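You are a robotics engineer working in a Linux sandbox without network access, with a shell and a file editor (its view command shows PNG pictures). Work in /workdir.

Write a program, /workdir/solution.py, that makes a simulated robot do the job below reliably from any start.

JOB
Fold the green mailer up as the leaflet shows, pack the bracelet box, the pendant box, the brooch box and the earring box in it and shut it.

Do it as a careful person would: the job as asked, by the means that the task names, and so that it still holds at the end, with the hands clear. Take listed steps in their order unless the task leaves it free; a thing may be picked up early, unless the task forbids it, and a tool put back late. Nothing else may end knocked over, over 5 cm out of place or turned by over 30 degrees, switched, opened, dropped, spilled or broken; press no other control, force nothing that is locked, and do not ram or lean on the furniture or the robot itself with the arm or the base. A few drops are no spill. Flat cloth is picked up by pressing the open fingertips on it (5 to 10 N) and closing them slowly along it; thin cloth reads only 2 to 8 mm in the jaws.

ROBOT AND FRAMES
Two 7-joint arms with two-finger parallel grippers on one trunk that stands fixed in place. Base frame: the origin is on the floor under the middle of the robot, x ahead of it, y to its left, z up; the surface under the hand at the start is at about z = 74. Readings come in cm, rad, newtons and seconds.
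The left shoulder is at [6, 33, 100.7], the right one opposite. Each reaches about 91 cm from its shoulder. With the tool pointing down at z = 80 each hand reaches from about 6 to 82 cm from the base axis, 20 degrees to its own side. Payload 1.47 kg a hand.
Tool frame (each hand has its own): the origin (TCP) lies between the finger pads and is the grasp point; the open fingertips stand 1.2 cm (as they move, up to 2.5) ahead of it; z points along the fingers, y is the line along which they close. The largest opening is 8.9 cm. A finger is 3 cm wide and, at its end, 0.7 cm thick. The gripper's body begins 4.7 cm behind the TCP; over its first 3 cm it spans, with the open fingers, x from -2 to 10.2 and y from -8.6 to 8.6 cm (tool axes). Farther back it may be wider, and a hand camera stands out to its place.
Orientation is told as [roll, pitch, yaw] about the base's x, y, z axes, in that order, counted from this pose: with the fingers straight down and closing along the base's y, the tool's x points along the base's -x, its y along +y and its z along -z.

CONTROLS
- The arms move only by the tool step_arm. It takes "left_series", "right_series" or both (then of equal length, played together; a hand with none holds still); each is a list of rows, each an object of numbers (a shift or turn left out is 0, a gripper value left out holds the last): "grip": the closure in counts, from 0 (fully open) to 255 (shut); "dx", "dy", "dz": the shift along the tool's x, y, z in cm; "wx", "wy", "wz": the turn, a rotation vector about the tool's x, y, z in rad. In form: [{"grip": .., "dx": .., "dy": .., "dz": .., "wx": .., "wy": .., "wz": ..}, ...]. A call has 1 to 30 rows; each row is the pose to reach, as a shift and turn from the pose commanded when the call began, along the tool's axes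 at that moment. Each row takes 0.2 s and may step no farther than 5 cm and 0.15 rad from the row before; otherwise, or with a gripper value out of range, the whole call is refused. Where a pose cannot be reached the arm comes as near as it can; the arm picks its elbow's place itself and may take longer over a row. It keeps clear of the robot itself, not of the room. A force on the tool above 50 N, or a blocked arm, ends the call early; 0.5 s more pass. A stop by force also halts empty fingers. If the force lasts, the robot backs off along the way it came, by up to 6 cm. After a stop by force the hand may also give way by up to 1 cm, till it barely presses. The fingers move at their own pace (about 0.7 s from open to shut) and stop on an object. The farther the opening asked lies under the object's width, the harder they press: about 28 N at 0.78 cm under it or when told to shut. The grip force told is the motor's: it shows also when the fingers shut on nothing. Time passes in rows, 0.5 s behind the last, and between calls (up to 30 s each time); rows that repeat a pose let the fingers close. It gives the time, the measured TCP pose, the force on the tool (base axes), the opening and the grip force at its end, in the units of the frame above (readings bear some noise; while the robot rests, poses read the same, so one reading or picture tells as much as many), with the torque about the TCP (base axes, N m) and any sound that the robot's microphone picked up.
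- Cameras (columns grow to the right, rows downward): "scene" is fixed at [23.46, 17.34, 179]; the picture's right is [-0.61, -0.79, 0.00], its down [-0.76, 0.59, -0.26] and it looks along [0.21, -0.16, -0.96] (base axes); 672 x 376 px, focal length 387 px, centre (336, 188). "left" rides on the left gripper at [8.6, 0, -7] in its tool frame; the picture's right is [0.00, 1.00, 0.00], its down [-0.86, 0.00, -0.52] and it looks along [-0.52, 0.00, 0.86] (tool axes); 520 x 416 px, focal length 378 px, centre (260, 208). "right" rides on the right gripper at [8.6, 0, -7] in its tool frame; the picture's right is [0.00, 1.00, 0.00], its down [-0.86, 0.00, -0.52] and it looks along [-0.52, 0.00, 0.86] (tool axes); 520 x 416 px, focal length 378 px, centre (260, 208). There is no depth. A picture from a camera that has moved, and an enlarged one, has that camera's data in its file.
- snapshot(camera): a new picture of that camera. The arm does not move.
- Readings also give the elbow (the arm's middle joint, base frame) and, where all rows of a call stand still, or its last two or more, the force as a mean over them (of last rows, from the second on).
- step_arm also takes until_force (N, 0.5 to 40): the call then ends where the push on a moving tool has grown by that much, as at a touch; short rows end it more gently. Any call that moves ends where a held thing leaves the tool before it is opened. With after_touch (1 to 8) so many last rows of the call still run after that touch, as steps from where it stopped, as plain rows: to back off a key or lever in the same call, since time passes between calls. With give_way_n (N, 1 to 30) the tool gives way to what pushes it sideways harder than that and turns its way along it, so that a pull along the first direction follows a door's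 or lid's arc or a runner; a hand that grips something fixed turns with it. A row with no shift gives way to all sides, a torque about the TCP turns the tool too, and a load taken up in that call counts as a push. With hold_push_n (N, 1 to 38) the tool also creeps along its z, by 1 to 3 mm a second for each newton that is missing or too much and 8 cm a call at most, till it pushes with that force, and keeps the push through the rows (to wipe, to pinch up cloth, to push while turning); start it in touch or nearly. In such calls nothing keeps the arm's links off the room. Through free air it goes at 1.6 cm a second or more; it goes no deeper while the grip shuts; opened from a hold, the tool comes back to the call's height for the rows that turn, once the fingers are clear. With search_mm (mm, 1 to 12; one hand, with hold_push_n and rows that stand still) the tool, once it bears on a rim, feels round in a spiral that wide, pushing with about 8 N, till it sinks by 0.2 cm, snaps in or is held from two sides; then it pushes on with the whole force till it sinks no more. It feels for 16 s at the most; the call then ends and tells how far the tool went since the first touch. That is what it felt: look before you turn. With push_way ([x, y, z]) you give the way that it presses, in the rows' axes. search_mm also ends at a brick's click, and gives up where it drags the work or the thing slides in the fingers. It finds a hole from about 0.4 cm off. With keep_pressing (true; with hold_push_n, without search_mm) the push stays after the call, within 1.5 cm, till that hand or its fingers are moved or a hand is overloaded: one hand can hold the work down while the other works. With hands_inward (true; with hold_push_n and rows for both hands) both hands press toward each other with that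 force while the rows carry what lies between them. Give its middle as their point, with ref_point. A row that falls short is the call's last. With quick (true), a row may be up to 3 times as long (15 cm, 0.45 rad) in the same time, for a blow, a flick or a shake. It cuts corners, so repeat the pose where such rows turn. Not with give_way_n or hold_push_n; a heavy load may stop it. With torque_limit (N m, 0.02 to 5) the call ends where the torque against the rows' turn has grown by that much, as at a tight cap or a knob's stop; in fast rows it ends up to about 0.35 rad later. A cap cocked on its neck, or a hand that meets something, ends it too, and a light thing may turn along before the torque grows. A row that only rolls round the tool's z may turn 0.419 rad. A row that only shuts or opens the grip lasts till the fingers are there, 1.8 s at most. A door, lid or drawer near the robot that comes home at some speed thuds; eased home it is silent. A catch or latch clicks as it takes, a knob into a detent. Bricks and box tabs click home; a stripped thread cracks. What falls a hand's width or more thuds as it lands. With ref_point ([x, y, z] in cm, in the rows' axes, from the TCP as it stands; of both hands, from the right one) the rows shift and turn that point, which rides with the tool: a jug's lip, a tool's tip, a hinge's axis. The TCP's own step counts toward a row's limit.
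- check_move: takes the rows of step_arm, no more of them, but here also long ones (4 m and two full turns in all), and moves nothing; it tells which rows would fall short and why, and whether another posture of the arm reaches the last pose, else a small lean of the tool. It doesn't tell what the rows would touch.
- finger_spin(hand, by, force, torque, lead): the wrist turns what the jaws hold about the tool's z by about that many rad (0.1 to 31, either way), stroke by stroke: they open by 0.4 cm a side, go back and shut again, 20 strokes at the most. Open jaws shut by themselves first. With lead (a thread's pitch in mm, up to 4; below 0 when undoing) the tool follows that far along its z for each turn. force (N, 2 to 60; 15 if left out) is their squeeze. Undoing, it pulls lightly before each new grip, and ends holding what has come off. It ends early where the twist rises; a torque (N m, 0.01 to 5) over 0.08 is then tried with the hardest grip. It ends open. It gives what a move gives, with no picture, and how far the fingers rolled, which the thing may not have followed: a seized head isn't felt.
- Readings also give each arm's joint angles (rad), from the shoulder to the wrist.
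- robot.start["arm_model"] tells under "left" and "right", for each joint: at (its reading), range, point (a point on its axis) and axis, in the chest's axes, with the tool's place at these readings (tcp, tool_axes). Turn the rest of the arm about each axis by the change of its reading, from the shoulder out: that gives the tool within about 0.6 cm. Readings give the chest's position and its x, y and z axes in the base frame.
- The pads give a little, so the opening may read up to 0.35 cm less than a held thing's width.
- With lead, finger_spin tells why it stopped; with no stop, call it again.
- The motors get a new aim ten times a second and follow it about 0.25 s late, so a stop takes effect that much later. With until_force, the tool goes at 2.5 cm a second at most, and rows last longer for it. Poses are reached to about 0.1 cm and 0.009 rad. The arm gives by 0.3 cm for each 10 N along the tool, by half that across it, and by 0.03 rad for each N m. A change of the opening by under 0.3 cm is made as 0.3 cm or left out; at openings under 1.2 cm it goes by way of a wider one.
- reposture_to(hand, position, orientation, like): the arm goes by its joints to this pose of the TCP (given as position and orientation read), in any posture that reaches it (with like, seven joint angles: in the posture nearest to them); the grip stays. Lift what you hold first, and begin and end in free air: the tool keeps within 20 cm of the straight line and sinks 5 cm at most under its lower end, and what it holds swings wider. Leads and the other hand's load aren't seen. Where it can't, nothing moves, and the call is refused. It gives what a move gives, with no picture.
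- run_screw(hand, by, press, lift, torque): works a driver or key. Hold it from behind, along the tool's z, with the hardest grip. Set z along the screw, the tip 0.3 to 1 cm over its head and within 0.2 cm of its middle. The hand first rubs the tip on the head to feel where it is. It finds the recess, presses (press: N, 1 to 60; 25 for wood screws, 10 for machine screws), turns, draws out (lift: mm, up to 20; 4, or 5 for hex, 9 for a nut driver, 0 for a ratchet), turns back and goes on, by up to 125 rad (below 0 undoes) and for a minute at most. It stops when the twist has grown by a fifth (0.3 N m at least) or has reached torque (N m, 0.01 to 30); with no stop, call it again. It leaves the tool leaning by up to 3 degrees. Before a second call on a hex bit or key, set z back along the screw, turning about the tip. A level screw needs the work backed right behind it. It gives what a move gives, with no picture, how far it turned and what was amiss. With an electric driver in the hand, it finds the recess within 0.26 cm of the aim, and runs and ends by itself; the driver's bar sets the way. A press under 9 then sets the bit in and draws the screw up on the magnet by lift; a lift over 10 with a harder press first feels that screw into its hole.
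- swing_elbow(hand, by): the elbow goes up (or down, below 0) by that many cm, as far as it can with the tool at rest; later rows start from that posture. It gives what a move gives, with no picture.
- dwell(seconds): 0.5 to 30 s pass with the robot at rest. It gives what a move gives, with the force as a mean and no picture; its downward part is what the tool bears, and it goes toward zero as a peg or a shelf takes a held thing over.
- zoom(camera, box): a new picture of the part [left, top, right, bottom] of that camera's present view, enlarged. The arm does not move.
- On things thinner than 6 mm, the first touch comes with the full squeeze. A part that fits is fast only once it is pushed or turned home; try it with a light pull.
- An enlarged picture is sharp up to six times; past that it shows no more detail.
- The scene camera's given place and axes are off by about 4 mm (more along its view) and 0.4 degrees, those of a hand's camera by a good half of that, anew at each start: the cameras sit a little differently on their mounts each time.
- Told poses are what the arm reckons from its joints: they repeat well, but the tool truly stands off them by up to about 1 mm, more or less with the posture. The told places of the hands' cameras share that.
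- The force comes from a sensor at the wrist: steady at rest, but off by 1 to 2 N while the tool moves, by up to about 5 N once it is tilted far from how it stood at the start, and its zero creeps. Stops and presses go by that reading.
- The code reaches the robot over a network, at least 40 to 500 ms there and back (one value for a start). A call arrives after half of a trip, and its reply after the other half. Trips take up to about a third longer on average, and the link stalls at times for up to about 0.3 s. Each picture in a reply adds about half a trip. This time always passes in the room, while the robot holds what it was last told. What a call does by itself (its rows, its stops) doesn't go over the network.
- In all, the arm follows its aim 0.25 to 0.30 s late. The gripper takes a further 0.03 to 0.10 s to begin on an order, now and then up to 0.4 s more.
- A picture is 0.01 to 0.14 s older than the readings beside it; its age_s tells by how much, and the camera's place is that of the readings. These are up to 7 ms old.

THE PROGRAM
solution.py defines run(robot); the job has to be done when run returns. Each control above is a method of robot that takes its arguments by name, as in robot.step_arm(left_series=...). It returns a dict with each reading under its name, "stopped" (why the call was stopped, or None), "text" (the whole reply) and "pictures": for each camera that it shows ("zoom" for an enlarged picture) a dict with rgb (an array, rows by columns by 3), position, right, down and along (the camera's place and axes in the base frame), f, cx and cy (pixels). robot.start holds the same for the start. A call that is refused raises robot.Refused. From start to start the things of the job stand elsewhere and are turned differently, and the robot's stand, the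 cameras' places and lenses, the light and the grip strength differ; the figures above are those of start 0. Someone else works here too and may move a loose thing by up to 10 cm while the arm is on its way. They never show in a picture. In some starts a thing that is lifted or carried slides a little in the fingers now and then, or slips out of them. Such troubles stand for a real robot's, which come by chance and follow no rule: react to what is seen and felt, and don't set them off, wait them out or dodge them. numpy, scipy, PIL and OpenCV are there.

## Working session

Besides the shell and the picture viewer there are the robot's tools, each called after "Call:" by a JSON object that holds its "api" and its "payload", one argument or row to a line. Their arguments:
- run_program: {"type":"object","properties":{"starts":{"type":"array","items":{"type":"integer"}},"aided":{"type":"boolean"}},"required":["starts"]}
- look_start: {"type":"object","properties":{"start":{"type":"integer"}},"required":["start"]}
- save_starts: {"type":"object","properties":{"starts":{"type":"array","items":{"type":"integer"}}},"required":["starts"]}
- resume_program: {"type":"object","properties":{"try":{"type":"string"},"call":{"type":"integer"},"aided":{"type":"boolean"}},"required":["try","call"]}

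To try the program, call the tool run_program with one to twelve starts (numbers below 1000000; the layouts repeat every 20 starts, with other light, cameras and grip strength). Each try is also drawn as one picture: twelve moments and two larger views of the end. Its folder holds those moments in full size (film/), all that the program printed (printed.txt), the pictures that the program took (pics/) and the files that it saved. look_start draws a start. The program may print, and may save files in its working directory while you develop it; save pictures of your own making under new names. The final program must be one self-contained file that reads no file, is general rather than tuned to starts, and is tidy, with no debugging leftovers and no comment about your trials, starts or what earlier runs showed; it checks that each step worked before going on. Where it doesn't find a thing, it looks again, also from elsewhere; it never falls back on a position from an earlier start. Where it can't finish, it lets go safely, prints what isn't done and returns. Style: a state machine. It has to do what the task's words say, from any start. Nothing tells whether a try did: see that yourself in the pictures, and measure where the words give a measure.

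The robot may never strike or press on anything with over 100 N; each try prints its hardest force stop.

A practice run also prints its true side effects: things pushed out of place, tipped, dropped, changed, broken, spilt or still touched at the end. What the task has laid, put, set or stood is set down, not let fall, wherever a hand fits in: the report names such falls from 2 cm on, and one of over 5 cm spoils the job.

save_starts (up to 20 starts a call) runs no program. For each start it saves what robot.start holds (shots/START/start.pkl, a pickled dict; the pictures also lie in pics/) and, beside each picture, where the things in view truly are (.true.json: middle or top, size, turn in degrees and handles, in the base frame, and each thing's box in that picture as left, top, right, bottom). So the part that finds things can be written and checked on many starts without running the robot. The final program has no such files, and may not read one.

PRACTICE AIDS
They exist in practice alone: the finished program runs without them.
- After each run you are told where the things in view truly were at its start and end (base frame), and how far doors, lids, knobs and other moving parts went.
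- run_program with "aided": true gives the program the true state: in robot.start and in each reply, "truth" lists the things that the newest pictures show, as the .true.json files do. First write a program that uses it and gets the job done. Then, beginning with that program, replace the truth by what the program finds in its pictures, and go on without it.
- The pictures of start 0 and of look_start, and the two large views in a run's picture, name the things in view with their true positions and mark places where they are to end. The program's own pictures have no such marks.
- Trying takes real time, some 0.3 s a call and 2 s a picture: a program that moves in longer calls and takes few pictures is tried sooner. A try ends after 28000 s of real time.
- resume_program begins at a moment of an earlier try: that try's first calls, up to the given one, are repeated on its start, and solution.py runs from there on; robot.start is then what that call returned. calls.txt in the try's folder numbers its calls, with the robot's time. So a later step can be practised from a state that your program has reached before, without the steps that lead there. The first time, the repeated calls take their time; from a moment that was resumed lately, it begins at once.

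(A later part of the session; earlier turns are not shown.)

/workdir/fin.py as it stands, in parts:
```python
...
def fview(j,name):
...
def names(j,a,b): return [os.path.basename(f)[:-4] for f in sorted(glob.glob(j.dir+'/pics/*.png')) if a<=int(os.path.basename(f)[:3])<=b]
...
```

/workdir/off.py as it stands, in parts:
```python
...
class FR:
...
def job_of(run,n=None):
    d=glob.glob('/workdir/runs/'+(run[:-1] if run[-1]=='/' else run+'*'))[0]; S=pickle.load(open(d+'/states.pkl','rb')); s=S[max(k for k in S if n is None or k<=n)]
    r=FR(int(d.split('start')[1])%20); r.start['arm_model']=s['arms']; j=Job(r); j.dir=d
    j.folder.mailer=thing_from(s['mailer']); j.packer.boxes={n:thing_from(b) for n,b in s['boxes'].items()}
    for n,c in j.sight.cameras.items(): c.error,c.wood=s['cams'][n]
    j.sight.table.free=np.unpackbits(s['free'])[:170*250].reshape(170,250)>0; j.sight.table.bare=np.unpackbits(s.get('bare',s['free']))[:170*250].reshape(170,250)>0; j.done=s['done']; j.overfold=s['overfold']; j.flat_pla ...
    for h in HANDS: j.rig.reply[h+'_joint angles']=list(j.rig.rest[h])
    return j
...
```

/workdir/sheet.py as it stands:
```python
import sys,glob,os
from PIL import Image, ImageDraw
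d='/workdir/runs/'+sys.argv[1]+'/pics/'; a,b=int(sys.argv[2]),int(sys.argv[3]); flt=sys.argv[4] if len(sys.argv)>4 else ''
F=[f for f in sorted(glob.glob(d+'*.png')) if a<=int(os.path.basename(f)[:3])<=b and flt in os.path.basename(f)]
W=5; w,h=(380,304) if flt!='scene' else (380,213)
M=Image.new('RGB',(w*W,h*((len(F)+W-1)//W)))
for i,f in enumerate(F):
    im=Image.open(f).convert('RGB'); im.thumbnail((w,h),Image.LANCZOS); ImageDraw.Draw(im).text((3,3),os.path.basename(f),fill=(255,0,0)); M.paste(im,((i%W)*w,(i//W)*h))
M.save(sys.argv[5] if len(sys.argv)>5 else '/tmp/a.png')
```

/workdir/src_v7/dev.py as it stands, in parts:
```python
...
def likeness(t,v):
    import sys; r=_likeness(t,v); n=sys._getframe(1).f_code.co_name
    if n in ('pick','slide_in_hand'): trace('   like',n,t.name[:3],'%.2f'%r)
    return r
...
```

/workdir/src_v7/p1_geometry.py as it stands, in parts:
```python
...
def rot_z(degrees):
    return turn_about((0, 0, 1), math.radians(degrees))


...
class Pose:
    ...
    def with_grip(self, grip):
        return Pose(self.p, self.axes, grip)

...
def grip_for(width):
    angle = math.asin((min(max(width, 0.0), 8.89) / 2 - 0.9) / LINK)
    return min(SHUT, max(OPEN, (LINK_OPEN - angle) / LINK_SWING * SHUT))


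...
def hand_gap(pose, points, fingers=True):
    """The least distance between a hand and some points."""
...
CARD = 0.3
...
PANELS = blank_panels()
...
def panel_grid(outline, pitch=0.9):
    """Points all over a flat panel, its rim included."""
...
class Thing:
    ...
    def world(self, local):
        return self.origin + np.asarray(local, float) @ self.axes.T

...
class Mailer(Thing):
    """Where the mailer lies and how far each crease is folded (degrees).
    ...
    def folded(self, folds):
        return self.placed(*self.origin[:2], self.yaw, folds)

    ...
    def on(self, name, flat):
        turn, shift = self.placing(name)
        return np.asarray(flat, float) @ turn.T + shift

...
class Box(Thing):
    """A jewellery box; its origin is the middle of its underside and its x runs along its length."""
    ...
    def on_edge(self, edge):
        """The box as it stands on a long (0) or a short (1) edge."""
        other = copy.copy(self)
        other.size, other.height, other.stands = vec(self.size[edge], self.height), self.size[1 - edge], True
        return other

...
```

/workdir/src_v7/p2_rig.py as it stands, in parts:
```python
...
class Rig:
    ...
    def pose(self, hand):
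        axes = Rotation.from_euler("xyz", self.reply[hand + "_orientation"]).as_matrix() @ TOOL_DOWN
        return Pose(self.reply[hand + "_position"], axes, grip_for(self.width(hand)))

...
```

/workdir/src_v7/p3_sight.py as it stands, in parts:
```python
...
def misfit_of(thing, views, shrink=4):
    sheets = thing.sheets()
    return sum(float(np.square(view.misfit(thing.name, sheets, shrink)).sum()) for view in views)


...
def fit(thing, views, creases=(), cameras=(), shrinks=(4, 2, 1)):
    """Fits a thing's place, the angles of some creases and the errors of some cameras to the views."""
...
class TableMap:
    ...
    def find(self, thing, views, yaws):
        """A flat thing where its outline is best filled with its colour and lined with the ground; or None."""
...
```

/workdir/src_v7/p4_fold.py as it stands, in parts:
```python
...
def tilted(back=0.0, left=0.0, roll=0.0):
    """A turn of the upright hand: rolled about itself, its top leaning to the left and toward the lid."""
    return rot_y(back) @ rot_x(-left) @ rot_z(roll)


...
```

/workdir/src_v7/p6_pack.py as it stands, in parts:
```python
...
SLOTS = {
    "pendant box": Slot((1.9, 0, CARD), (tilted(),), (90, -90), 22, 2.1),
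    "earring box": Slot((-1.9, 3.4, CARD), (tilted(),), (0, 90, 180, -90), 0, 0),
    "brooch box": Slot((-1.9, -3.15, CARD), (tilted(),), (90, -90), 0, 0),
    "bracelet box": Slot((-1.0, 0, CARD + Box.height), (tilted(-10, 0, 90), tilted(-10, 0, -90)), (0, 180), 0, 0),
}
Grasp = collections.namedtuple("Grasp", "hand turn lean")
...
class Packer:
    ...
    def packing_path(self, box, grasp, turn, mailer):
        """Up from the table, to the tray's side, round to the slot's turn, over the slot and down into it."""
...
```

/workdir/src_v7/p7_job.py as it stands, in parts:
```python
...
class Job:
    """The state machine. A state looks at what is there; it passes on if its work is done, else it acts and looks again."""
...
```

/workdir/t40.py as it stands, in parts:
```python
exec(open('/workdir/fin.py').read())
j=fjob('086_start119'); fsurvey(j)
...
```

View /tmp/a.png

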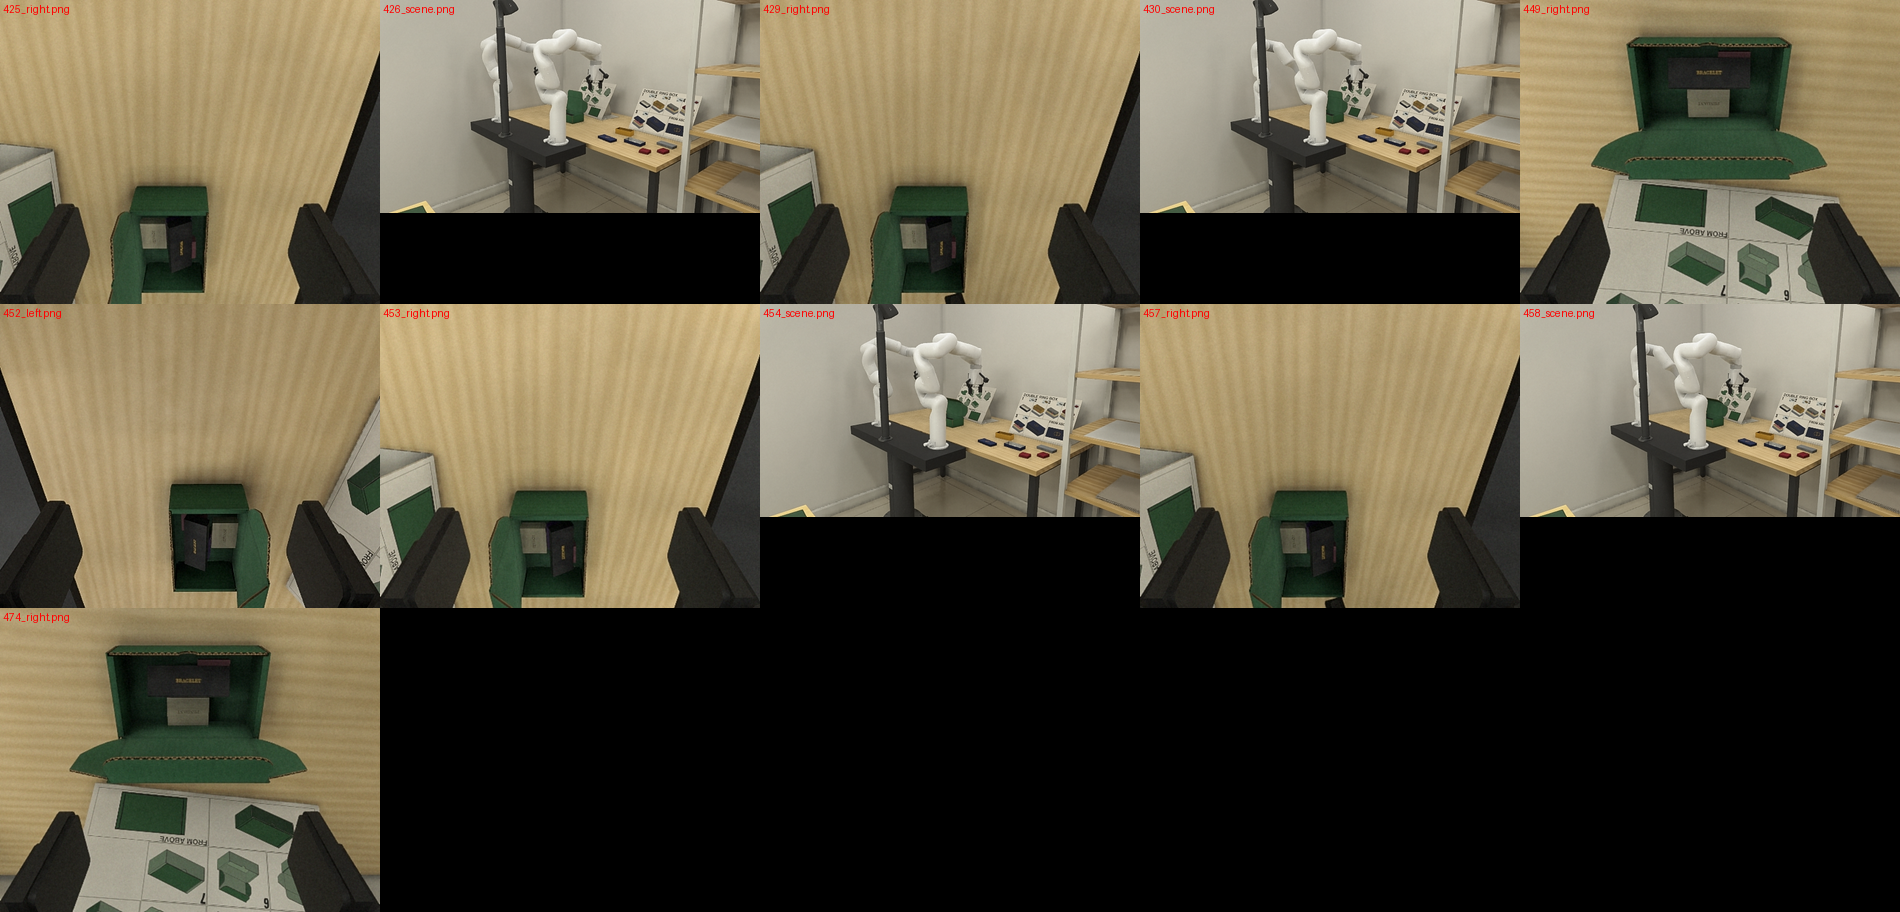

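```bash
cd /workdir && python3 sheet.py 085_start108 67 110; ls runs/086_start112/pics | grep png | sed -n 8,90p | tr '\n' ' '; python3 sheet.py 085_start100 325 365 "" /tmp/b.png
```

```text
025_left.png 026_right.png 027_scene.png 032_left.png 034_left.png 040_left.png 041_right.png 042_scene.png 047_left.png 049_left.png 061_left.png 062_right.png 063_scene.png 068_left.png 070_left.png 082_left.png 083_right.png 084_scene.png 088_right.png 089_scene.png 123_left.png 124_right.png 125_scene.png 128_left.png 129_scene.png 153_left.png 154_right.png 155_scene.png 158_left.png 159_scene.png 181_left.png 182_right.png 183_scene.png 187_left.png 188_scene.png 207_left.png 208_right.png 209_scene.png 212_right.png 213_scene.png 231_left.png 232_right.png 233_scene.png 236_right.png 237_scene.png 255_left.png 256_right.png 257_scene.png 260_left.png 261_scene.png 288_left.png 289_right.png 290_scene.png 293_left.png 294_scene.png 320_left.png 321_right.png 322_scene.png 325_left.png 326_scene.png 352_left.png 353_right.png 354_scene.png 357_right.png 358_scene.png 387_left.png 388_right.png 389_scene.png 393_right.png 395_right.png 404_left.png 405_right.png 406_scene.png 410_right.png 412_right.png 416_right.png 417_left.png 418_scene.png 427_left.png 428_right.png 429_scene.png 433_left.png 435_left.png 
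```

View /tmp/a.png

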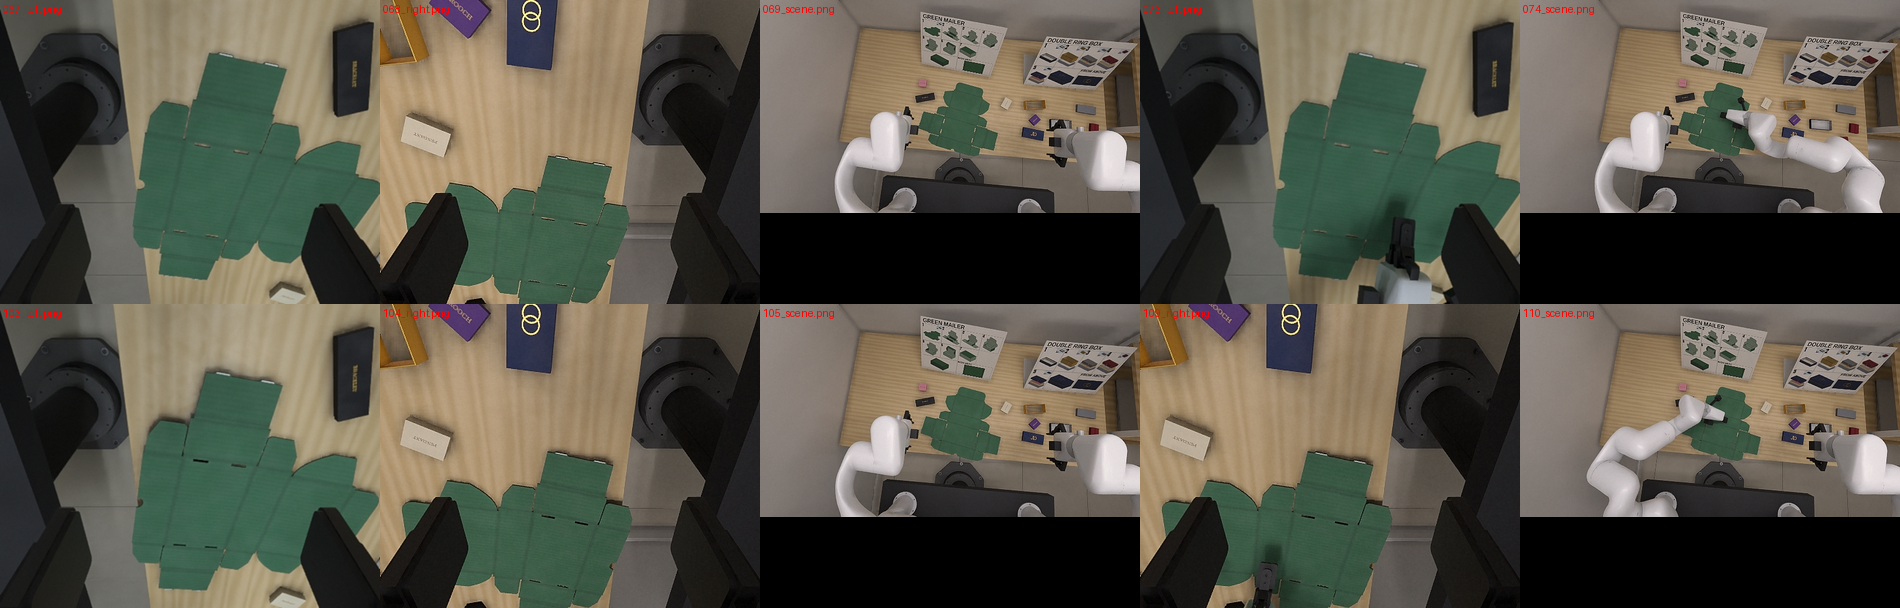

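View /tmp/b.png

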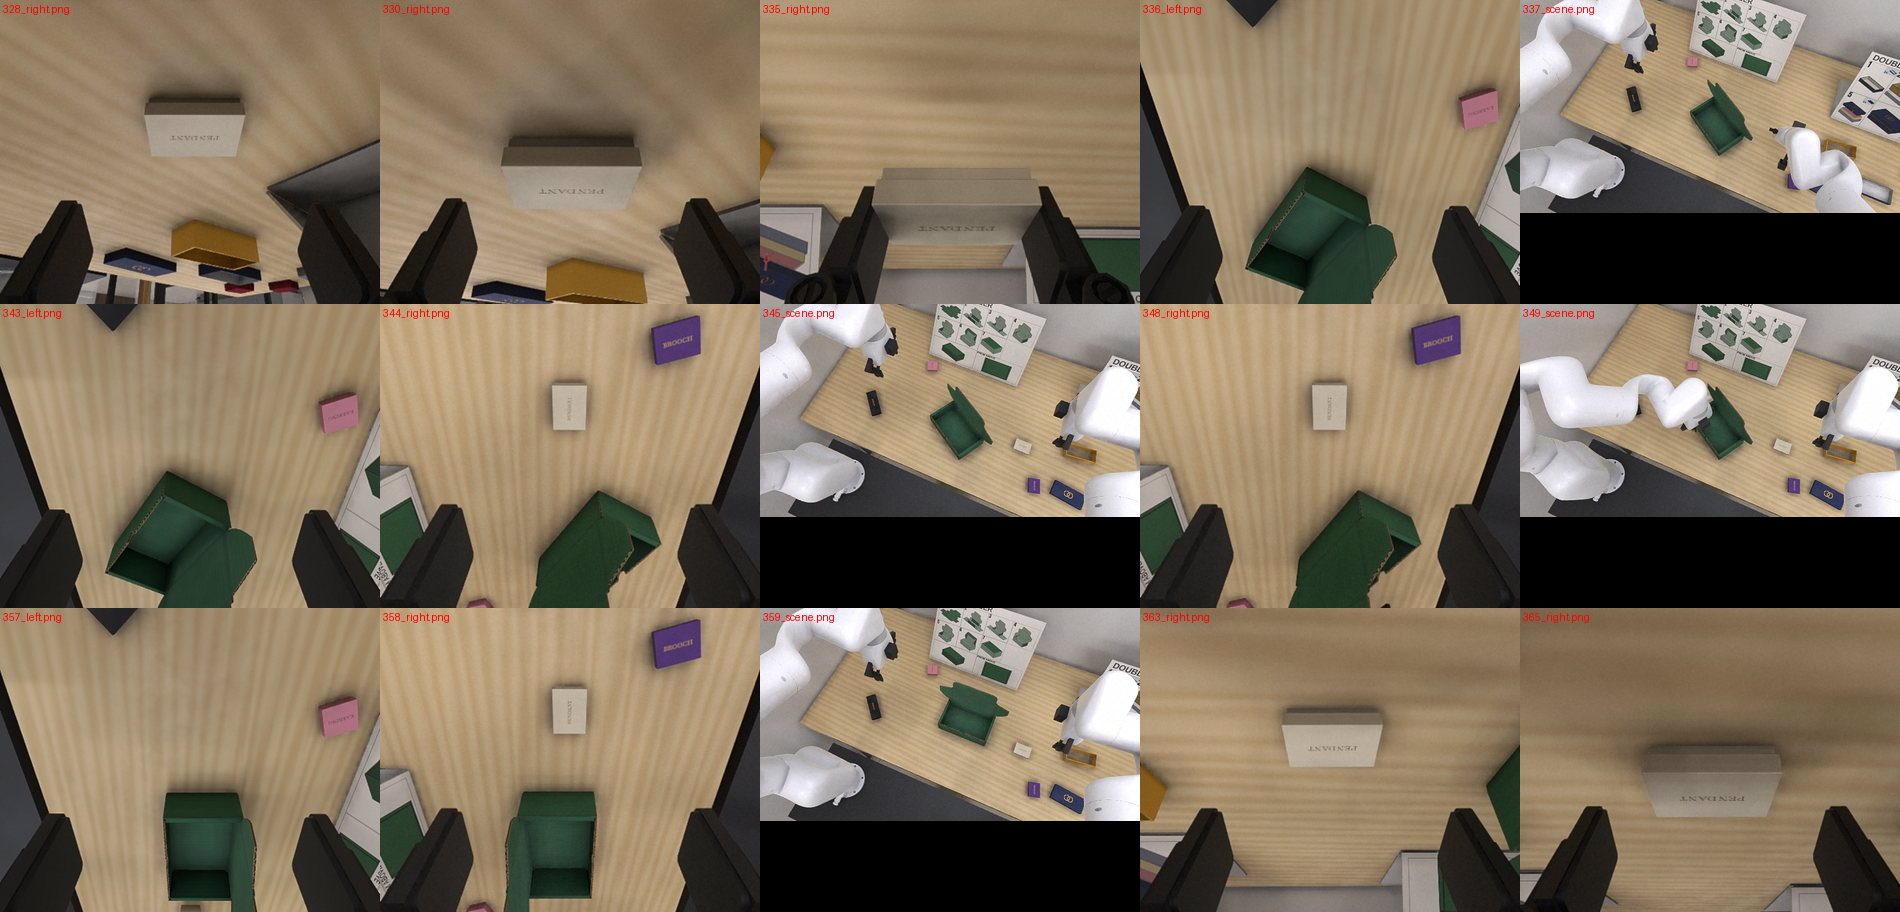

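```bash
cd /workdir && sed -n 1,260p src/p1*.py | grep -v '^$' | sed -n 60,215p
```

```text
        length = np.linalg.norm(axis)
        return self.axes if length < 1e-6 else turn_about(axis / length, math.atan2(length, -self.axes[2, 2])) @ self.axes
    def gap(self, other):
        return np.linalg.norm(other.p - self.p), np.linalg.norm(rotvec(self.axes.T @ other.axes))
def in_steps(path, step, turn):
    """A path of poses with further ones put in between."""
    poses = [path[0]]
    for a, b in zip(path, path[1:]):
        count = max(1, math.ceil(max(np.array(a.gap(b)) / (step, turn))))
        poses += [a.towards(b, (k + 1) / count) for k in range(count)]
    return poses
# ----------------------------------------------------------------------------- the gripper
OPEN, SHUT = 0, 255
LINK, LINK_OPEN, LINK_SWING = 5.5, math.radians(40.15), 0.85
def link_angle(grip):
    return LINK_OPEN - LINK_SWING * grip / SHUT
def opening(grip):
    return max(0.0, 2 * (0.9 + LINK * math.sin(link_angle(grip))))
def grip_for(width):
    angle = math.asin((min(max(width, 0.0), 8.89) / 2 - 0.9) / LINK)
    return min(SHUT, max(OPEN, (LINK_OPEN - angle) / LINK_SWING * SHUT))
def tip_ahead(grip):
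    return LINK * math.cos(link_angle(grip)) - 3.0
def pad_edge(grip, finger):
    """The end of one pad in the tool frame; finger 0 is the middle between the two."""
    return vec(0, finger * opening(grip) / 2, tip_ahead(grip))
def bar(a, b, half_x, half_across):
    """A box from a to b, both (y, z) in the tool frame."""
    a, b = vec(0, *a), vec(0, *b)
    along = unit(b - a)
    axes = np.column_stack([vec(1, 0, 0), np.cross(along, vec(1, 0, 0)), along])
    return (a + b) / 2, axes, vec(half_x, half_across, np.linalg.norm(b - a) / 2)
class HandShape:
    """The gripper, its camera and the arm's last link as boxes in the tool frame."""
    _made = {}
    @classmethod
    def at(cls, grip):
        key = int(round(grip / 5))
        if key not in cls._made:
            cls._made[key] = cls(key * 5)
        return cls._made[key]
    def __init__(self, grip):
        pad, tip, swing = opening(grip) / 2, tip_ahead(grip), link_angle(grip) + 0.454
        knee = 3.5 + 4.9 * math.sin(swing), -9.1 + 4.9 * math.cos(swing)
        fingers, rest = [], []
        for s in (1, -1):
            fingers += [bar((s * (pad + 0.35), tip - 4), (s * (pad + 0.35), tip), 1.6, 0.35),
                        bar((s * (pad + 1.0), tip - 4.6), (s * (pad + 1.0), tip - 0.8), 0.8, 0.3)]
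            rest += [bar((s * (pad + 0.7), tip - 4.2), (s * (pad + 2.9), tip - 6.4), 1.5, 0.65),
                     bar((s * 2.0, -7.6), (s * (pad + 1.3), tip - 4.3), 1.5, 0.7),
                     bar((s * (pad + 2.6), tip - 6.1), (s * knee[0], knee[1]), 0.8, 0.7),
                     bar((s * 3.5, -9.1), (s * (knee[0] + 0.3), knee[1] + 0.2), 0.8, 0.8)]
        rest += [bar((0, -7.5), (0, -4.7), 2.4, 5.0), bar((0, -11), (0, -7.5), 3.1, 5.0),
                 (vec(-4.4, 0, -9.7), np.eye(3), vec(1.2, 1.6, 1.9)),
                 (vec(9.4, 0, -8.3), rot_y(-31), vec(1.6, 1.6, 1.6)),
                 (vec(6.0, 0, -11.3), rot_y(-31), vec(3.5, 0.7, 0.7))]
        for angle in (0, 45):
            rest += [(vec(0, 0, -13.5), rot_z(angle), vec(3.4, 3.4, 2.5)),
                     (vec(0, 0, -22.5), rot_z(angle), vec(3.5, 3.5, 6.5))]
        boxes = fingers + rest
        self.fingers = len(fingers)
        self.centres, self.axes, self.halves = (np.array(part) for part in zip(*boxes))
        signs = np.array(list(itertools.product((-1, 1), repeat=3)))
        self.corners = np.array([centre + signs * half @ axes.T for centre, axes, half in boxes])
        self.outline = []
        for centre, axes, half in boxes:
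            ticks = [np.linspace(-h, h, int(h / 1.1) + 2) for h in half]
            grid = np.stack(np.meshgrid(*ticks), -1).reshape(-1, 3)
            self.outline.append(centre + grid[(np.abs(grid) > half - 1e-6).any(1)] @ axes.T)
        self.finger_points = np.vstack(self.outline[:self.fingers])
        self.body_points = np.vstack(self.outline[self.fingers:])
        self.points = np.vstack(self.outline)
    def distances(self, local):
        """How far each point lies from each box (rows: boxes)."""
        over = np.abs((local[None] - self.centres[:, None]) @ self.axes) - self.halves[:, None]
        return np.linalg.norm(np.maximum(over, 0), axis=2) + np.minimum(over.max(2), 0)
def hand_gap(pose, points, fingers=True):
    """The least distance between a hand and some points."""
    shape = HandShape.at(pose.grip)
    local = (points - pose.p) @ pose.axes
    local = local[(np.abs(local[:, 1]) < 13) & (local[:, 0] > -9) & (local[:, 0] < 16) & (local[:, 2] < 7)]
    if not len(local):
        return 4.0
    return min(4.0, shape.distances(local)[0 if fingers else shape.fingers:].min())
def hand_points(pose, fingers=True):
    shape = HandShape.at(pose.grip)
    return pose.p + (shape.points if fingers else shape.body_points) @ pose.axes.T
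# ----------------------------------------------------------------------------- the arms
class ArmModel:
    """Kinematics of one arm, from the joint axes that the robot tells."""
    def __init__(self, side, told, chest, chest_axes):
        turn = np.array(chest_axes, float).T
        self.side, self.home = side, np.array(told["at"])
        self.low, self.high = np.array(told["range"]).T
        self.points = np.array(told["point"]) @ turn.T + chest
        self.axes = np.array([unit(turn @ a) for a in told["axis"]])
        self.tcp = turn @ told["tcp"] + chest
        self.tool = Rotation.from_matrix(turn @ np.array(told["tool_axes"]).T).as_matrix()
        self.skews = np.array([[[0, -z, y], [z, 0, -x], [-y, x, 0]] for x, y, z in self.axes])
        self.squares = self.skews @ self.skews
    def forward(self, joints):
        """The TCP, the tool's axes, and each joint's point and axis."""
        change = (joints - self.home)[:, None, None]
        turns = np.eye(3) + np.sin(change) * self.skews + (1 - np.cos(change)) * self.squares
        turn, shift = np.eye(3), np.zeros(3)
        points, axes = np.empty((7, 3)), np.empty((7, 3))
        for i in range(7):
            points[i], axes[i] = turn @ self.points[i] + shift, turn @ self.axes[i]
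            turn = turn @ turns[i]
            shift = points[i] - turn @ self.points[i]
        return turn @ self.tcp + shift, turn @ self.tool, points, axes
    def seeds(self, pose, joints):
        """Postures to start a search from: the arm swung toward the pose, the wrist rolled either way."""
        joints = joints.copy()
        there, here = pose.point(vec(0, 0, -25)) - self.points[1], self.forward(joints)[0] - self.points[1]
        joints[0] += (math.atan2(there[1], there[0]) - math.atan2(here[1], here[0])) * self.axes[0, 2]
        _, tool, _, axes = self.forward(joints)
        turn = tool.T @ pose.axes
        roll = joints[6] + math.atan2(turn[1, 0] - turn[0, 1], turn[0, 0] + turn[1, 1]) * (axes[6] @ tool[:, 2])
        rolls = [r for r in roll + 2 * math.pi * np.arange(-1, 2) if abs(r) < 3.9]
        return [np.append(joints[:6], np.clip(r, self.low[6] + 0.1, self.high[6] - 0.1)) for r in rolls]
    def solve(self, pose, joints, rounds=25):
        """The joint angles near the given ones that reach a pose, or None."""
        joints = np.array(joints, float)
        for _ in range(rounds):
            tcp, tool, points, axes = self.forward(joints)
            miss = np.concatenate([(pose.p - tcp) / 25, rotvec(pose.axes @ tool.T)])
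            if np.abs(miss).max() < 2e-3:
                return joints
            jacobian = np.vstack([np.cross(axes, tcp - points).T / 25, axes.T])
            stuck = (joints <= self.low + 0.061) | (joints >= self.high - 0.061)
            jacobian[:, stuck & (np.sign(jacobian.T @ miss) == np.sign(joints - (self.low + self.high) / 2))] = 0
            step = jacobian.T @ np.linalg.solve(jacobian @ jacobian.T + 1e-3 * np.eye(6), miss)
```

```bash
cd /workdir && sed -n 335,440p src/p1*.py | grep -v '^$'; cat sub.py ed.py 2>/dev/null | head -30
```

```text
                ("front ear", "front", 9.49, [(-x, y) for x, y in ear]),
                ("back ear", "back", 9.49, ear),
                ("wing", "lid", 8.72, wing),
                ("outer", "base", WALL_Y, [(-5.8, WALL_Y), (-5.8, 15.73), (5.8, 15.73), (5.8, WALL_Y)]),
                ("top", ("outer", s), 15.73, [(-5.35, 15.73), (-5.35, 16.4), (5.35, 16.4), (5.35, 15.73)]),
                ("inner", ("top", s), 16.4, [(-5.33, 16.4), (-5.07, 22.1), (5.07, 22.1), (5.33, 16.4)])):
            panels[name, s] = (parent, (0, s * crease), (s, 0), [(x, s * y) for x, y in outline])
    return panels
PANELS = blank_panels()
EARS = [(ear, side) for side in (1, -1) for ear in ("front ear", "back ear")]
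def panel_grid(outline, pitch=0.9):
    """Points all over a flat panel, its rim included."""
    rim = np.array(outline, float)
    points = [a + (b - a) * t for a, b in zip(rim, np.roll(rim, -1, 0))
              for t in np.arange(0, 1, pitch / max(np.linalg.norm(b - a), pitch))]
    contour = rim.astype(np.float32)
    points += [(x, y) for x in np.arange(rim[:, 0].min(), rim[:, 0].max(), 1.3 * pitch)
               for y in np.arange(rim[:, 1].min(), rim[:, 1].max(), 1.3 * pitch)
               if cv2.pointPolygonTest(contour, (x, y), True) > 0.3]
    return np.column_stack([np.array(points), np.zeros(len(points))])
PANEL_GRIDS = {name: panel_grid(panel[3]) for name, panel in PANELS.items()}
class Thing:
    """Something that lies level, with a frame of its own."""
    def __init__(self, name, origin, yaw, folds):
        self.name, self.origin, self.yaw, self.axes, self.folds = name, vec(*origin), yaw, rot_z(yaw), folds
    def placed(self, x, y, yaw, folds=()):
        other = copy.copy(self)
        Thing.__init__(other, self.name, (x, y, self.origin[2]), yaw, {**self.folds, **dict(folds)})
        return other
    def shifted(self, x, y):
        return self.placed(*self.world((x, y, 0))[:2], self.yaw)
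    def towards(self, other, part):
        x, y, _ = self.origin + (other.origin - self.origin) * part
        return self.placed(x, y, self.yaw + (other.yaw - self.yaw) * part)
    def world(self, local):
        return self.origin + np.asarray(local, float) @ self.axes.T
    def local(self, world):
        return (np.asarray(world, float) - self.origin) @ self.axes
    def block(self, size, height):
        """The top and the sides of a block that stands on the origin."""
        low, high = (self.world([(*size / 2 * corner, z) for corner in ((1, 1), (-1, 1), (-1, -1), (1, -1))]) for z in (0, height))
        return [(rim, np.zeros(3)) for rim in (high, *[np.array([low[i - 1], low[i], high[i], high[i - 1]]) for i in range(4)])]
    def pose(self, place, turn, grip, feature=None):
        """The hand, turned from straight down, with a point of it (its tip) at a place in this frame."""
        axes = self.axes @ turn @ TOOL_DOWN
        return Pose(self.world(place) - axes @ (pad_edge(grip, 0) if feature is None else feature), axes, grip)
class Mailer(Thing):
    """Where the mailer lies and how far each crease is folded (degrees).
    Its own frame: x from the base's middle toward the lid, y to the left, z up from the table.
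    """
    height = CARD
    def __init__(self, x, y, yaw):
        super().__init__("mailer", (x, y, TABLE), yaw, dict.fromkeys(PANELS, 0.0))
    def folded(self, folds):
        return self.placed(*self.origin[:2], self.yaw, folds)
    def placing(self, name):
        """Turn and shift that take a panel's flat coordinates (z from mid-card) to the mailer's frame."""
        parent, point, axis, _ = PANELS[name]
        turn, shift = self.placing(parent) if parent else (np.eye(3), UP * CARD / 2)
        own, point = turn_about((*axis, 0), math.radians(self.folds[name])), vec(*point, 0)
        return turn @ own, shift + turn @ (point - own @ point)
    def on(self, name, flat):
        turn, shift = self.placing(name)
        return np.asarray(flat, float) @ turn.T + shift
    def points(self, without=()):
        return self.world(np.vstack([self.on(n, PANEL_GRIDS[n]) for n in PANELS if n not in without]))
    def sheets(self):
        """The rim of each panel, with half its thickness as a vector."""
        sheets = []
        for name, (_, _, _, outline) in PANELS.items():
            turn, shift = self.placing(name)
            rim = self.world(np.array(outline) @ turn[:, :2].T + shift)
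            sheets.append((rim, self.axes @ turn[:, 2] * CARD / 2))
        return sheets
BOX_SIZES = {"bracelet box": (11.0, 4.0), "pendant box": (6.2, 4.4), "brooch box": (5.2, 4.2), "earring box": (4.4, 4.4)}
class Box(Thing):
def sub(f,*pairs):
    import glob
    f=glob.glob('/workdir/src/%s*.py'%f)[0]; s=open(f).read()
    for a,b in pairs:
        assert a in s,a
        s=s.replace(a,b)
    open(f,'w').write(s)
def between(f,a,b,new):
    import glob
    f=glob.glob('/workdir/src/%s*.py'%f)[0]; s=open(f).read(); i=s.index(a); k=s.index(b,i+1) if b else len(s)
    open(f,'w').write(s[:i]+new+s[k:])
exec(open('sub.py').read())
sub('p5',('for y in (17, 8)]','for y in (17, 6)]'),('''        rig.go(hand, *path, step=0.5, until_force=6)
''','''        rig.go(hand, path[0], step=1.0)
        rig.go(hand, path[1], step=2.8)
'''))
sub('p6',('((-3.5, 4), (-3.5, -0.8), (2.5, -0.8), (2.5, 4))','((-3.5, 4), (-3.5, -1.5), (2.5, 0), (2.5, 4))'),('*path, step=0.5, until_force=5)','*path, step=0.5, until_force=9)'))
```

```bash
cd /workdir && sed -n 318,335p src/p1*.py; cat > t41.py <<'EOF'
exec(open('/workdir/off.py').read())
j=Job(FR(0)); P=j.packer
F={k:90.0 for k in PANELS if k not in('base','lid','tuck',('wing',1),('wing',-1))}
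m=Mailer(44,0,0).folded(F)
def pts(*ns): return m.world(np.vstack([m.on(n,panel_grid(PANELS[n][3],0.25)) for n in ns]))
front,back,lid,tuck=pts('front'),pts('back'),pts('lid'),pts('tuck')
box=Box('bracelet box',(50,25,74),90)
for z in (CARD+1.7,CARD):
  for yaw in (0,15,25):
    for lean in (0,-5,-10,-15,-20,-25):
        best=None
        for x in np.arange(-3,1.6,0.25):
            SLOTS[box.name]=SLOTS[box.name]._replace(place=(x,0,z))
            path=P.packing_path(box,Grasp('left',0,0),rot_z(yaw)@tilted(lean,0,90),m); end=path[-1]; op=end.with_grip(grip_for(4.6))
            g=[hand_gap(op,p)-0.15 for p in (front,back,lid,tuck)]
            if best is None or min(g)>min(best[1]): best=(x,g)
        print(z,yaw,lean,'x',best[0],np.round(best[1],2))
EOF
python3 t41.py
```

```text
def blank_panels():
    """Each panel's parent, a point of its crease, the crease's axis and its outline when flat."""
    notch = [(-10.49 - 1.08 * (1 - cos(a)), 1.08 * sin(a)) for a in (15, 45, 70, 90)]
    ear = [(5.95, 9.49), (5.95, 14.2), (6.4, 14.72), (9.7, 14.72), (11.1, 12.2), (11.3, 9.49)]
    wing = [(11.8, 8.72), (11.95, 9.6), (12.3, 10.3), (12.95, 11.2), (14.0, 12.2), (16.45, 13.72),
            (20.05, 13.72), (21.95, 8.72)]
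    tuck = [(22.5, 8.24)] + [(25.57 + 2.3 * sin(a), 5.94 + 2.3 * cos(a)) for a in (0, 22, 45, 68, 90)]
    panels = {
        "base": (None, (WALL_X, 0), (0, 1), mirrored([(-WALL_X, WALL_Y), (WALL_X, WALL_Y)])),
        "front": ("base", (-WALL_X, 0), (0, 1), mirrored(notch + [(-11.57, 9.55), (-WALL_X, 9.55)])),
        "back": ("base", (WALL_X, 0), (0, -1), mirrored([(WALL_X, 9.55), (11.54, 9.55)])),
        "lid": ("back", (11.54, 0), (0, -1), mirrored([(11.54, 8.77), (22.5, 8.77)])),
        "tuck": ("lid", (22.5, 0), (0, -1), mirrored(tuck)),
    }
    for s in (1, -1):
        for name, parent, crease, outline in (
                ("front ear", "front", 9.49, [(-x, y) for x, y in ear]),
2.0 0 0 x -2.0 [-0.06  3.05 -0.01  2.55]
2.0 0 -5 x -1.5 [0.14 3.55 0.22 3.27]
2.0 0 -10 x -0.75 [0.32 3.   0.3  3.7 ]
2.0 0 -15 x 0.0 [0.26 2.44 0.44 3.6 ]
2.0 0 -20 x 1.0 [0.3  1.66 0.36 3.21]
2.0 0 -25 x 1.5 [-0.03  1.39  0.82  3.04]
2.0 15 0 x -1.75 [ 0.1   2.78 -0.12  1.88]
2.0 15 -5 x -1.5 [0.1  3.36 0.24 2.6 ]
2.0 15 -10 x -0.75 [0.38 2.9  0.31 3.  ]
2.0 15 -15 x 0.0 [0.31 2.35 0.42 3.33]
2.0 15 -20 x 1.0 [0.32 1.55 0.3  3.16]
2.0 15 -25 x 1.5 [-0.02  1.28  0.72  3.  ]
2.0 25 0 x -1.75 [0.18 2.82 0.11 1.7 ]
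2.0 25 -5 x -1.25 [0.38 3.14 0.29 2.08]
2.0 25 -10 x -0.75 [0.31 2.97 0.54 2.64]
2.0 25 -15 x 0.25 [0.36 2.14 0.34 2.68]
2.0 25 -20 x 1.0 [0.29 1.51 0.41 2.93]
2.0 25 -25 x 1.5 [0.   1.15 0.78 3.01]
0.3 0 0 x -2.75 [-0.42  2.27  0.68  3.3 ]
0.3 0 -5 x -2.5 [-0.32  3.08  1.22  3.85]
0.3 0 -10 x -3.0 [-0.4   3.85  2.55  3.85]
0.3 0 -15 x -3.0 [-0.35  3.85  3.44  3.85]
0.3 0 -20 x -3.0 [-0.3   3.85  3.85  3.85]
0.3 0 -25 x -3.0 [-0.34  3.85  3.85  3.85]
0.3 15 0 x -1.25 [-0.32  1.24 -0.44  1.97]
0.3 15 -5 x -0.5 [-0.35  1.51 -0.4   2.59]
0.3 15 -10 x 0.25 [-0.46  1.67 -0.4   2.62]
0.3 15 -15 x -1.75 [-0.47  3.85  2.16  3.85]
0.3 15 -20 x -1.5 [-0.47  3.85  2.8   3.85]
0.3 15 -25 x -1.25 [-0.45  3.85  3.47  3.85]
0.3 25 0 x -1.25 [-0.38  1.31 -0.27  2.1 ]
0.3 25 -5 x -0.25 [-0.29  1.34 -0.38  2.29]
0.3 25 -10 x 0.5 [-0.31  1.43 -0.39  2.16]
0.3 25 -15 x 1.25 [-0.38  1.14 -0.32  2.27]
0.3 25 -20 x -2.0 [-0.49  3.85  3.41  3.85]
0.3 25 -25 x -3.0 [-0.46  3.85  3.85  3.85]
```

```bash
cd /workdir && cat > t42.py <<'EOF'
exec(open('/workdir/t41.py').read().split("box=Box")[0])
for yaw in (0,15,25,35,45):
  for side in (0,20,-20):
    out=[]
    for lean in (0,-5,-10,-15):
        res=None
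        for z in np.arange(0.6,3.2,0.1):
            for x in np.arange(-2.5,1.6,0.25):
                op=m.pose((x,0,z),rot_z(yaw)@tilted(lean,0,90)@tilted(-side),grip_for(4.4))
                if hand_gap(op,front)>0.2 and hand_gap(op,lid)>0.2: res=(round(float(z),1),float(x)); break
            if res: break
        out.append(res)
    print(yaw,side,out,flush=True)
EOF
python3 t42.py
```

```text
0 0 [None, (2.5, -1.5), (2.6, -0.75), (2.6, 0.25)]
0 20 [None, None, None, None]
0 -20 [None, None, None, None]
15 0 [None, (2.4, -1.5), (2.3, -0.5), (2.7, 0.0)]
15 20 [None, None, (3.1, -1.5), None]
15 -20 [(3.0, -1.25), (3.1, -0.75), None, None]
25 0 [(2.0, -1.75), (2.2, -1.0), (2.4, -0.5), (2.7, 0.25)]
25 20 [None, None, (2.8, -1.75), (2.9, -1.0)]
25 -20 [(2.4, -0.5), (2.2, 0.0), (2.0, 0.75), (2.4, 1.5)]
35 0 [None, (2.8, -1.75), (2.6, -0.75), (2.7, 0.0)]
35 20 [None, None, (2.5, -1.75), (2.5, -1.0)]
35 -20 [(1.3, 0.0), (1.6, 1.0), (2.2, 1.5), (3.0, 1.25)]
45 0 [None, None, None, None]
45 20 [None, None, None, None]
45 -20 [(2.5, -0.75), (2.6, 0.0), (2.5, 1.0), (2.9, 1.5)]
```

```bash
cd /workdir && cat > t43.py <<'EOF'
exec(open('/workdir/fin.py').read())
j=job_of('083_start26/',368); j.rig.reply=dict(j.rig.reply)
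name='pendant box'
for a,b in ((368,370),(368,375),(388,390)):
    V=[fview(j,n) for n in names(j,a,b)]
    for box in (Box(name),Box(name).on_edge(0),Box(name).on_edge(1)):
        f=j.sight.table.find(box,V,range(0,180,10))
        if f:
            f=fit(f,[v for v in V if likeness(f,[v])>0.4],shrinks=(2,1))
            print(a,b,f.stands,f.origin,round(f.yaw),'misfit',round(misfit_of(f,V),1),'like',[round(likeness(f,[v]),2) for v in V])
EOF
python3 t43.py; ls runs | tail -32 | tr '\n' ' '; grep -m1 PACK runs/079*/log.txt; cat tr.sh ev.sh
```

```text
368 370 True [ 50.08 -14.72  74.  ] 7 misfit 2146.1 like [0.42, 0.83, 0.8]
368 370 True [66.11 -4.11 74.  ] 80 misfit 2176.8 like [0.0, 0.08, 0.59]
368 375 True [ 50.09 -14.75  74.  ] 7 misfit 2520.3 like [0.41, 0.86, 0.78, 0.0, 0.87]
368 375 True [66.11 -4.11 74.  ] 80 misfit 2600.8 like [0.0, 0.08, 0.59, 0.0, 0.0]
388 390 True [ 50.07 -14.73  74.  ] 7 misfit 2466.8 like [0.61, 0.89, 0.79]
388 390 True [66.09 -4.21 74.  ] 80 misfit 2500.1 like [0.0, 0.11, 0.59]
079_start15 079_start16 079_start20 079_start26 079_start29 079_start33 079_start41 080_start26 081_start26 082_start26 083_start26 084_start26 085_start100 085_start101 085_start102 085_start103 085_start104 085_start105 085_start106 085_start107 085_start108 085_start109 086_start110 086_start111 086_start112 086_start113 086_start114 086_start115 086_start116 086_start117 086_start118 086_start119 runs/079_start10/log.txt:PACK #285 t638
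runs/079_start15/log.txt:PACK #273 t650
runs/079_start16/log.txt:PACK #303 t659
runs/079_start20/log.txt:PACK #282 t730
runs/079_start26/log.txt:PACK #288 t621
runs/079_start29/log.txt:PACK #257 t607
runs/079_start33/log.txt:PACK #287 t666
runs/079_start41/log.txt:PACK #286 t674
#!/bin/bash
# ./tr.sh run from to [hide regex]
cd /workdir; awk -v a=$2 -v b=$3 'match($0,/#[0-9]+/){n=substr($0,RSTART+1,RLENGTH-1)+0} n>=a&&n<=b' runs/$1*/trace.txt | sed 's/ [A-Za-z]*~[-0-9.]*//g; s/  */ /g; s/\[ /[/g; s/ \]/]/g; s/\. / /g; s/\.\]/]/g; s/ step / /' | if [ -n "$4" ]; then sed -E "s/ ($4)=[-0-9.]*//g"; else cat; fi
#!/bin/bash
# ./ev.sh [run] : only the unusual events of each try, and where the boxes were put
cd /workdir; p=${1:-$(ls runs|tail -1|cut -c1-3)}
for d in runs/$p*; do echo "== $d: $(grep -oE '^[A-Z_]+' $d/log.txt | uniq -c | awk 'BEGIN{n["SURVEY"]=1;n["EARS"]=3;n["PACK"]=8;n["LID_FLAPS"]=4;n["END"]=1} $1!=(($2 in n)?n[$2]:2){printf "%s×%s ",$2,$1}') clicks $(grep -c click $d/log.txt)"
grep -E 'LEANT|STOP|SHORT|!!|thud|marks|Error' $d/log.txt | sed -E 's/  */ /g; s/Trouble//; s/; the commanded.*//' | cut -c1-130 | awk '/marks/{if(++m>2)next} {print}'
grep ' put ' $d/log.txt | sed -E 's/  */ /g; s/\[ /[/g; s/ \]/]/g; s/ put (...) \[[^]]*\]/\1/' | grep -vE ' 0\.[89]\]' | tr '\n' ';'; echo; done
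```

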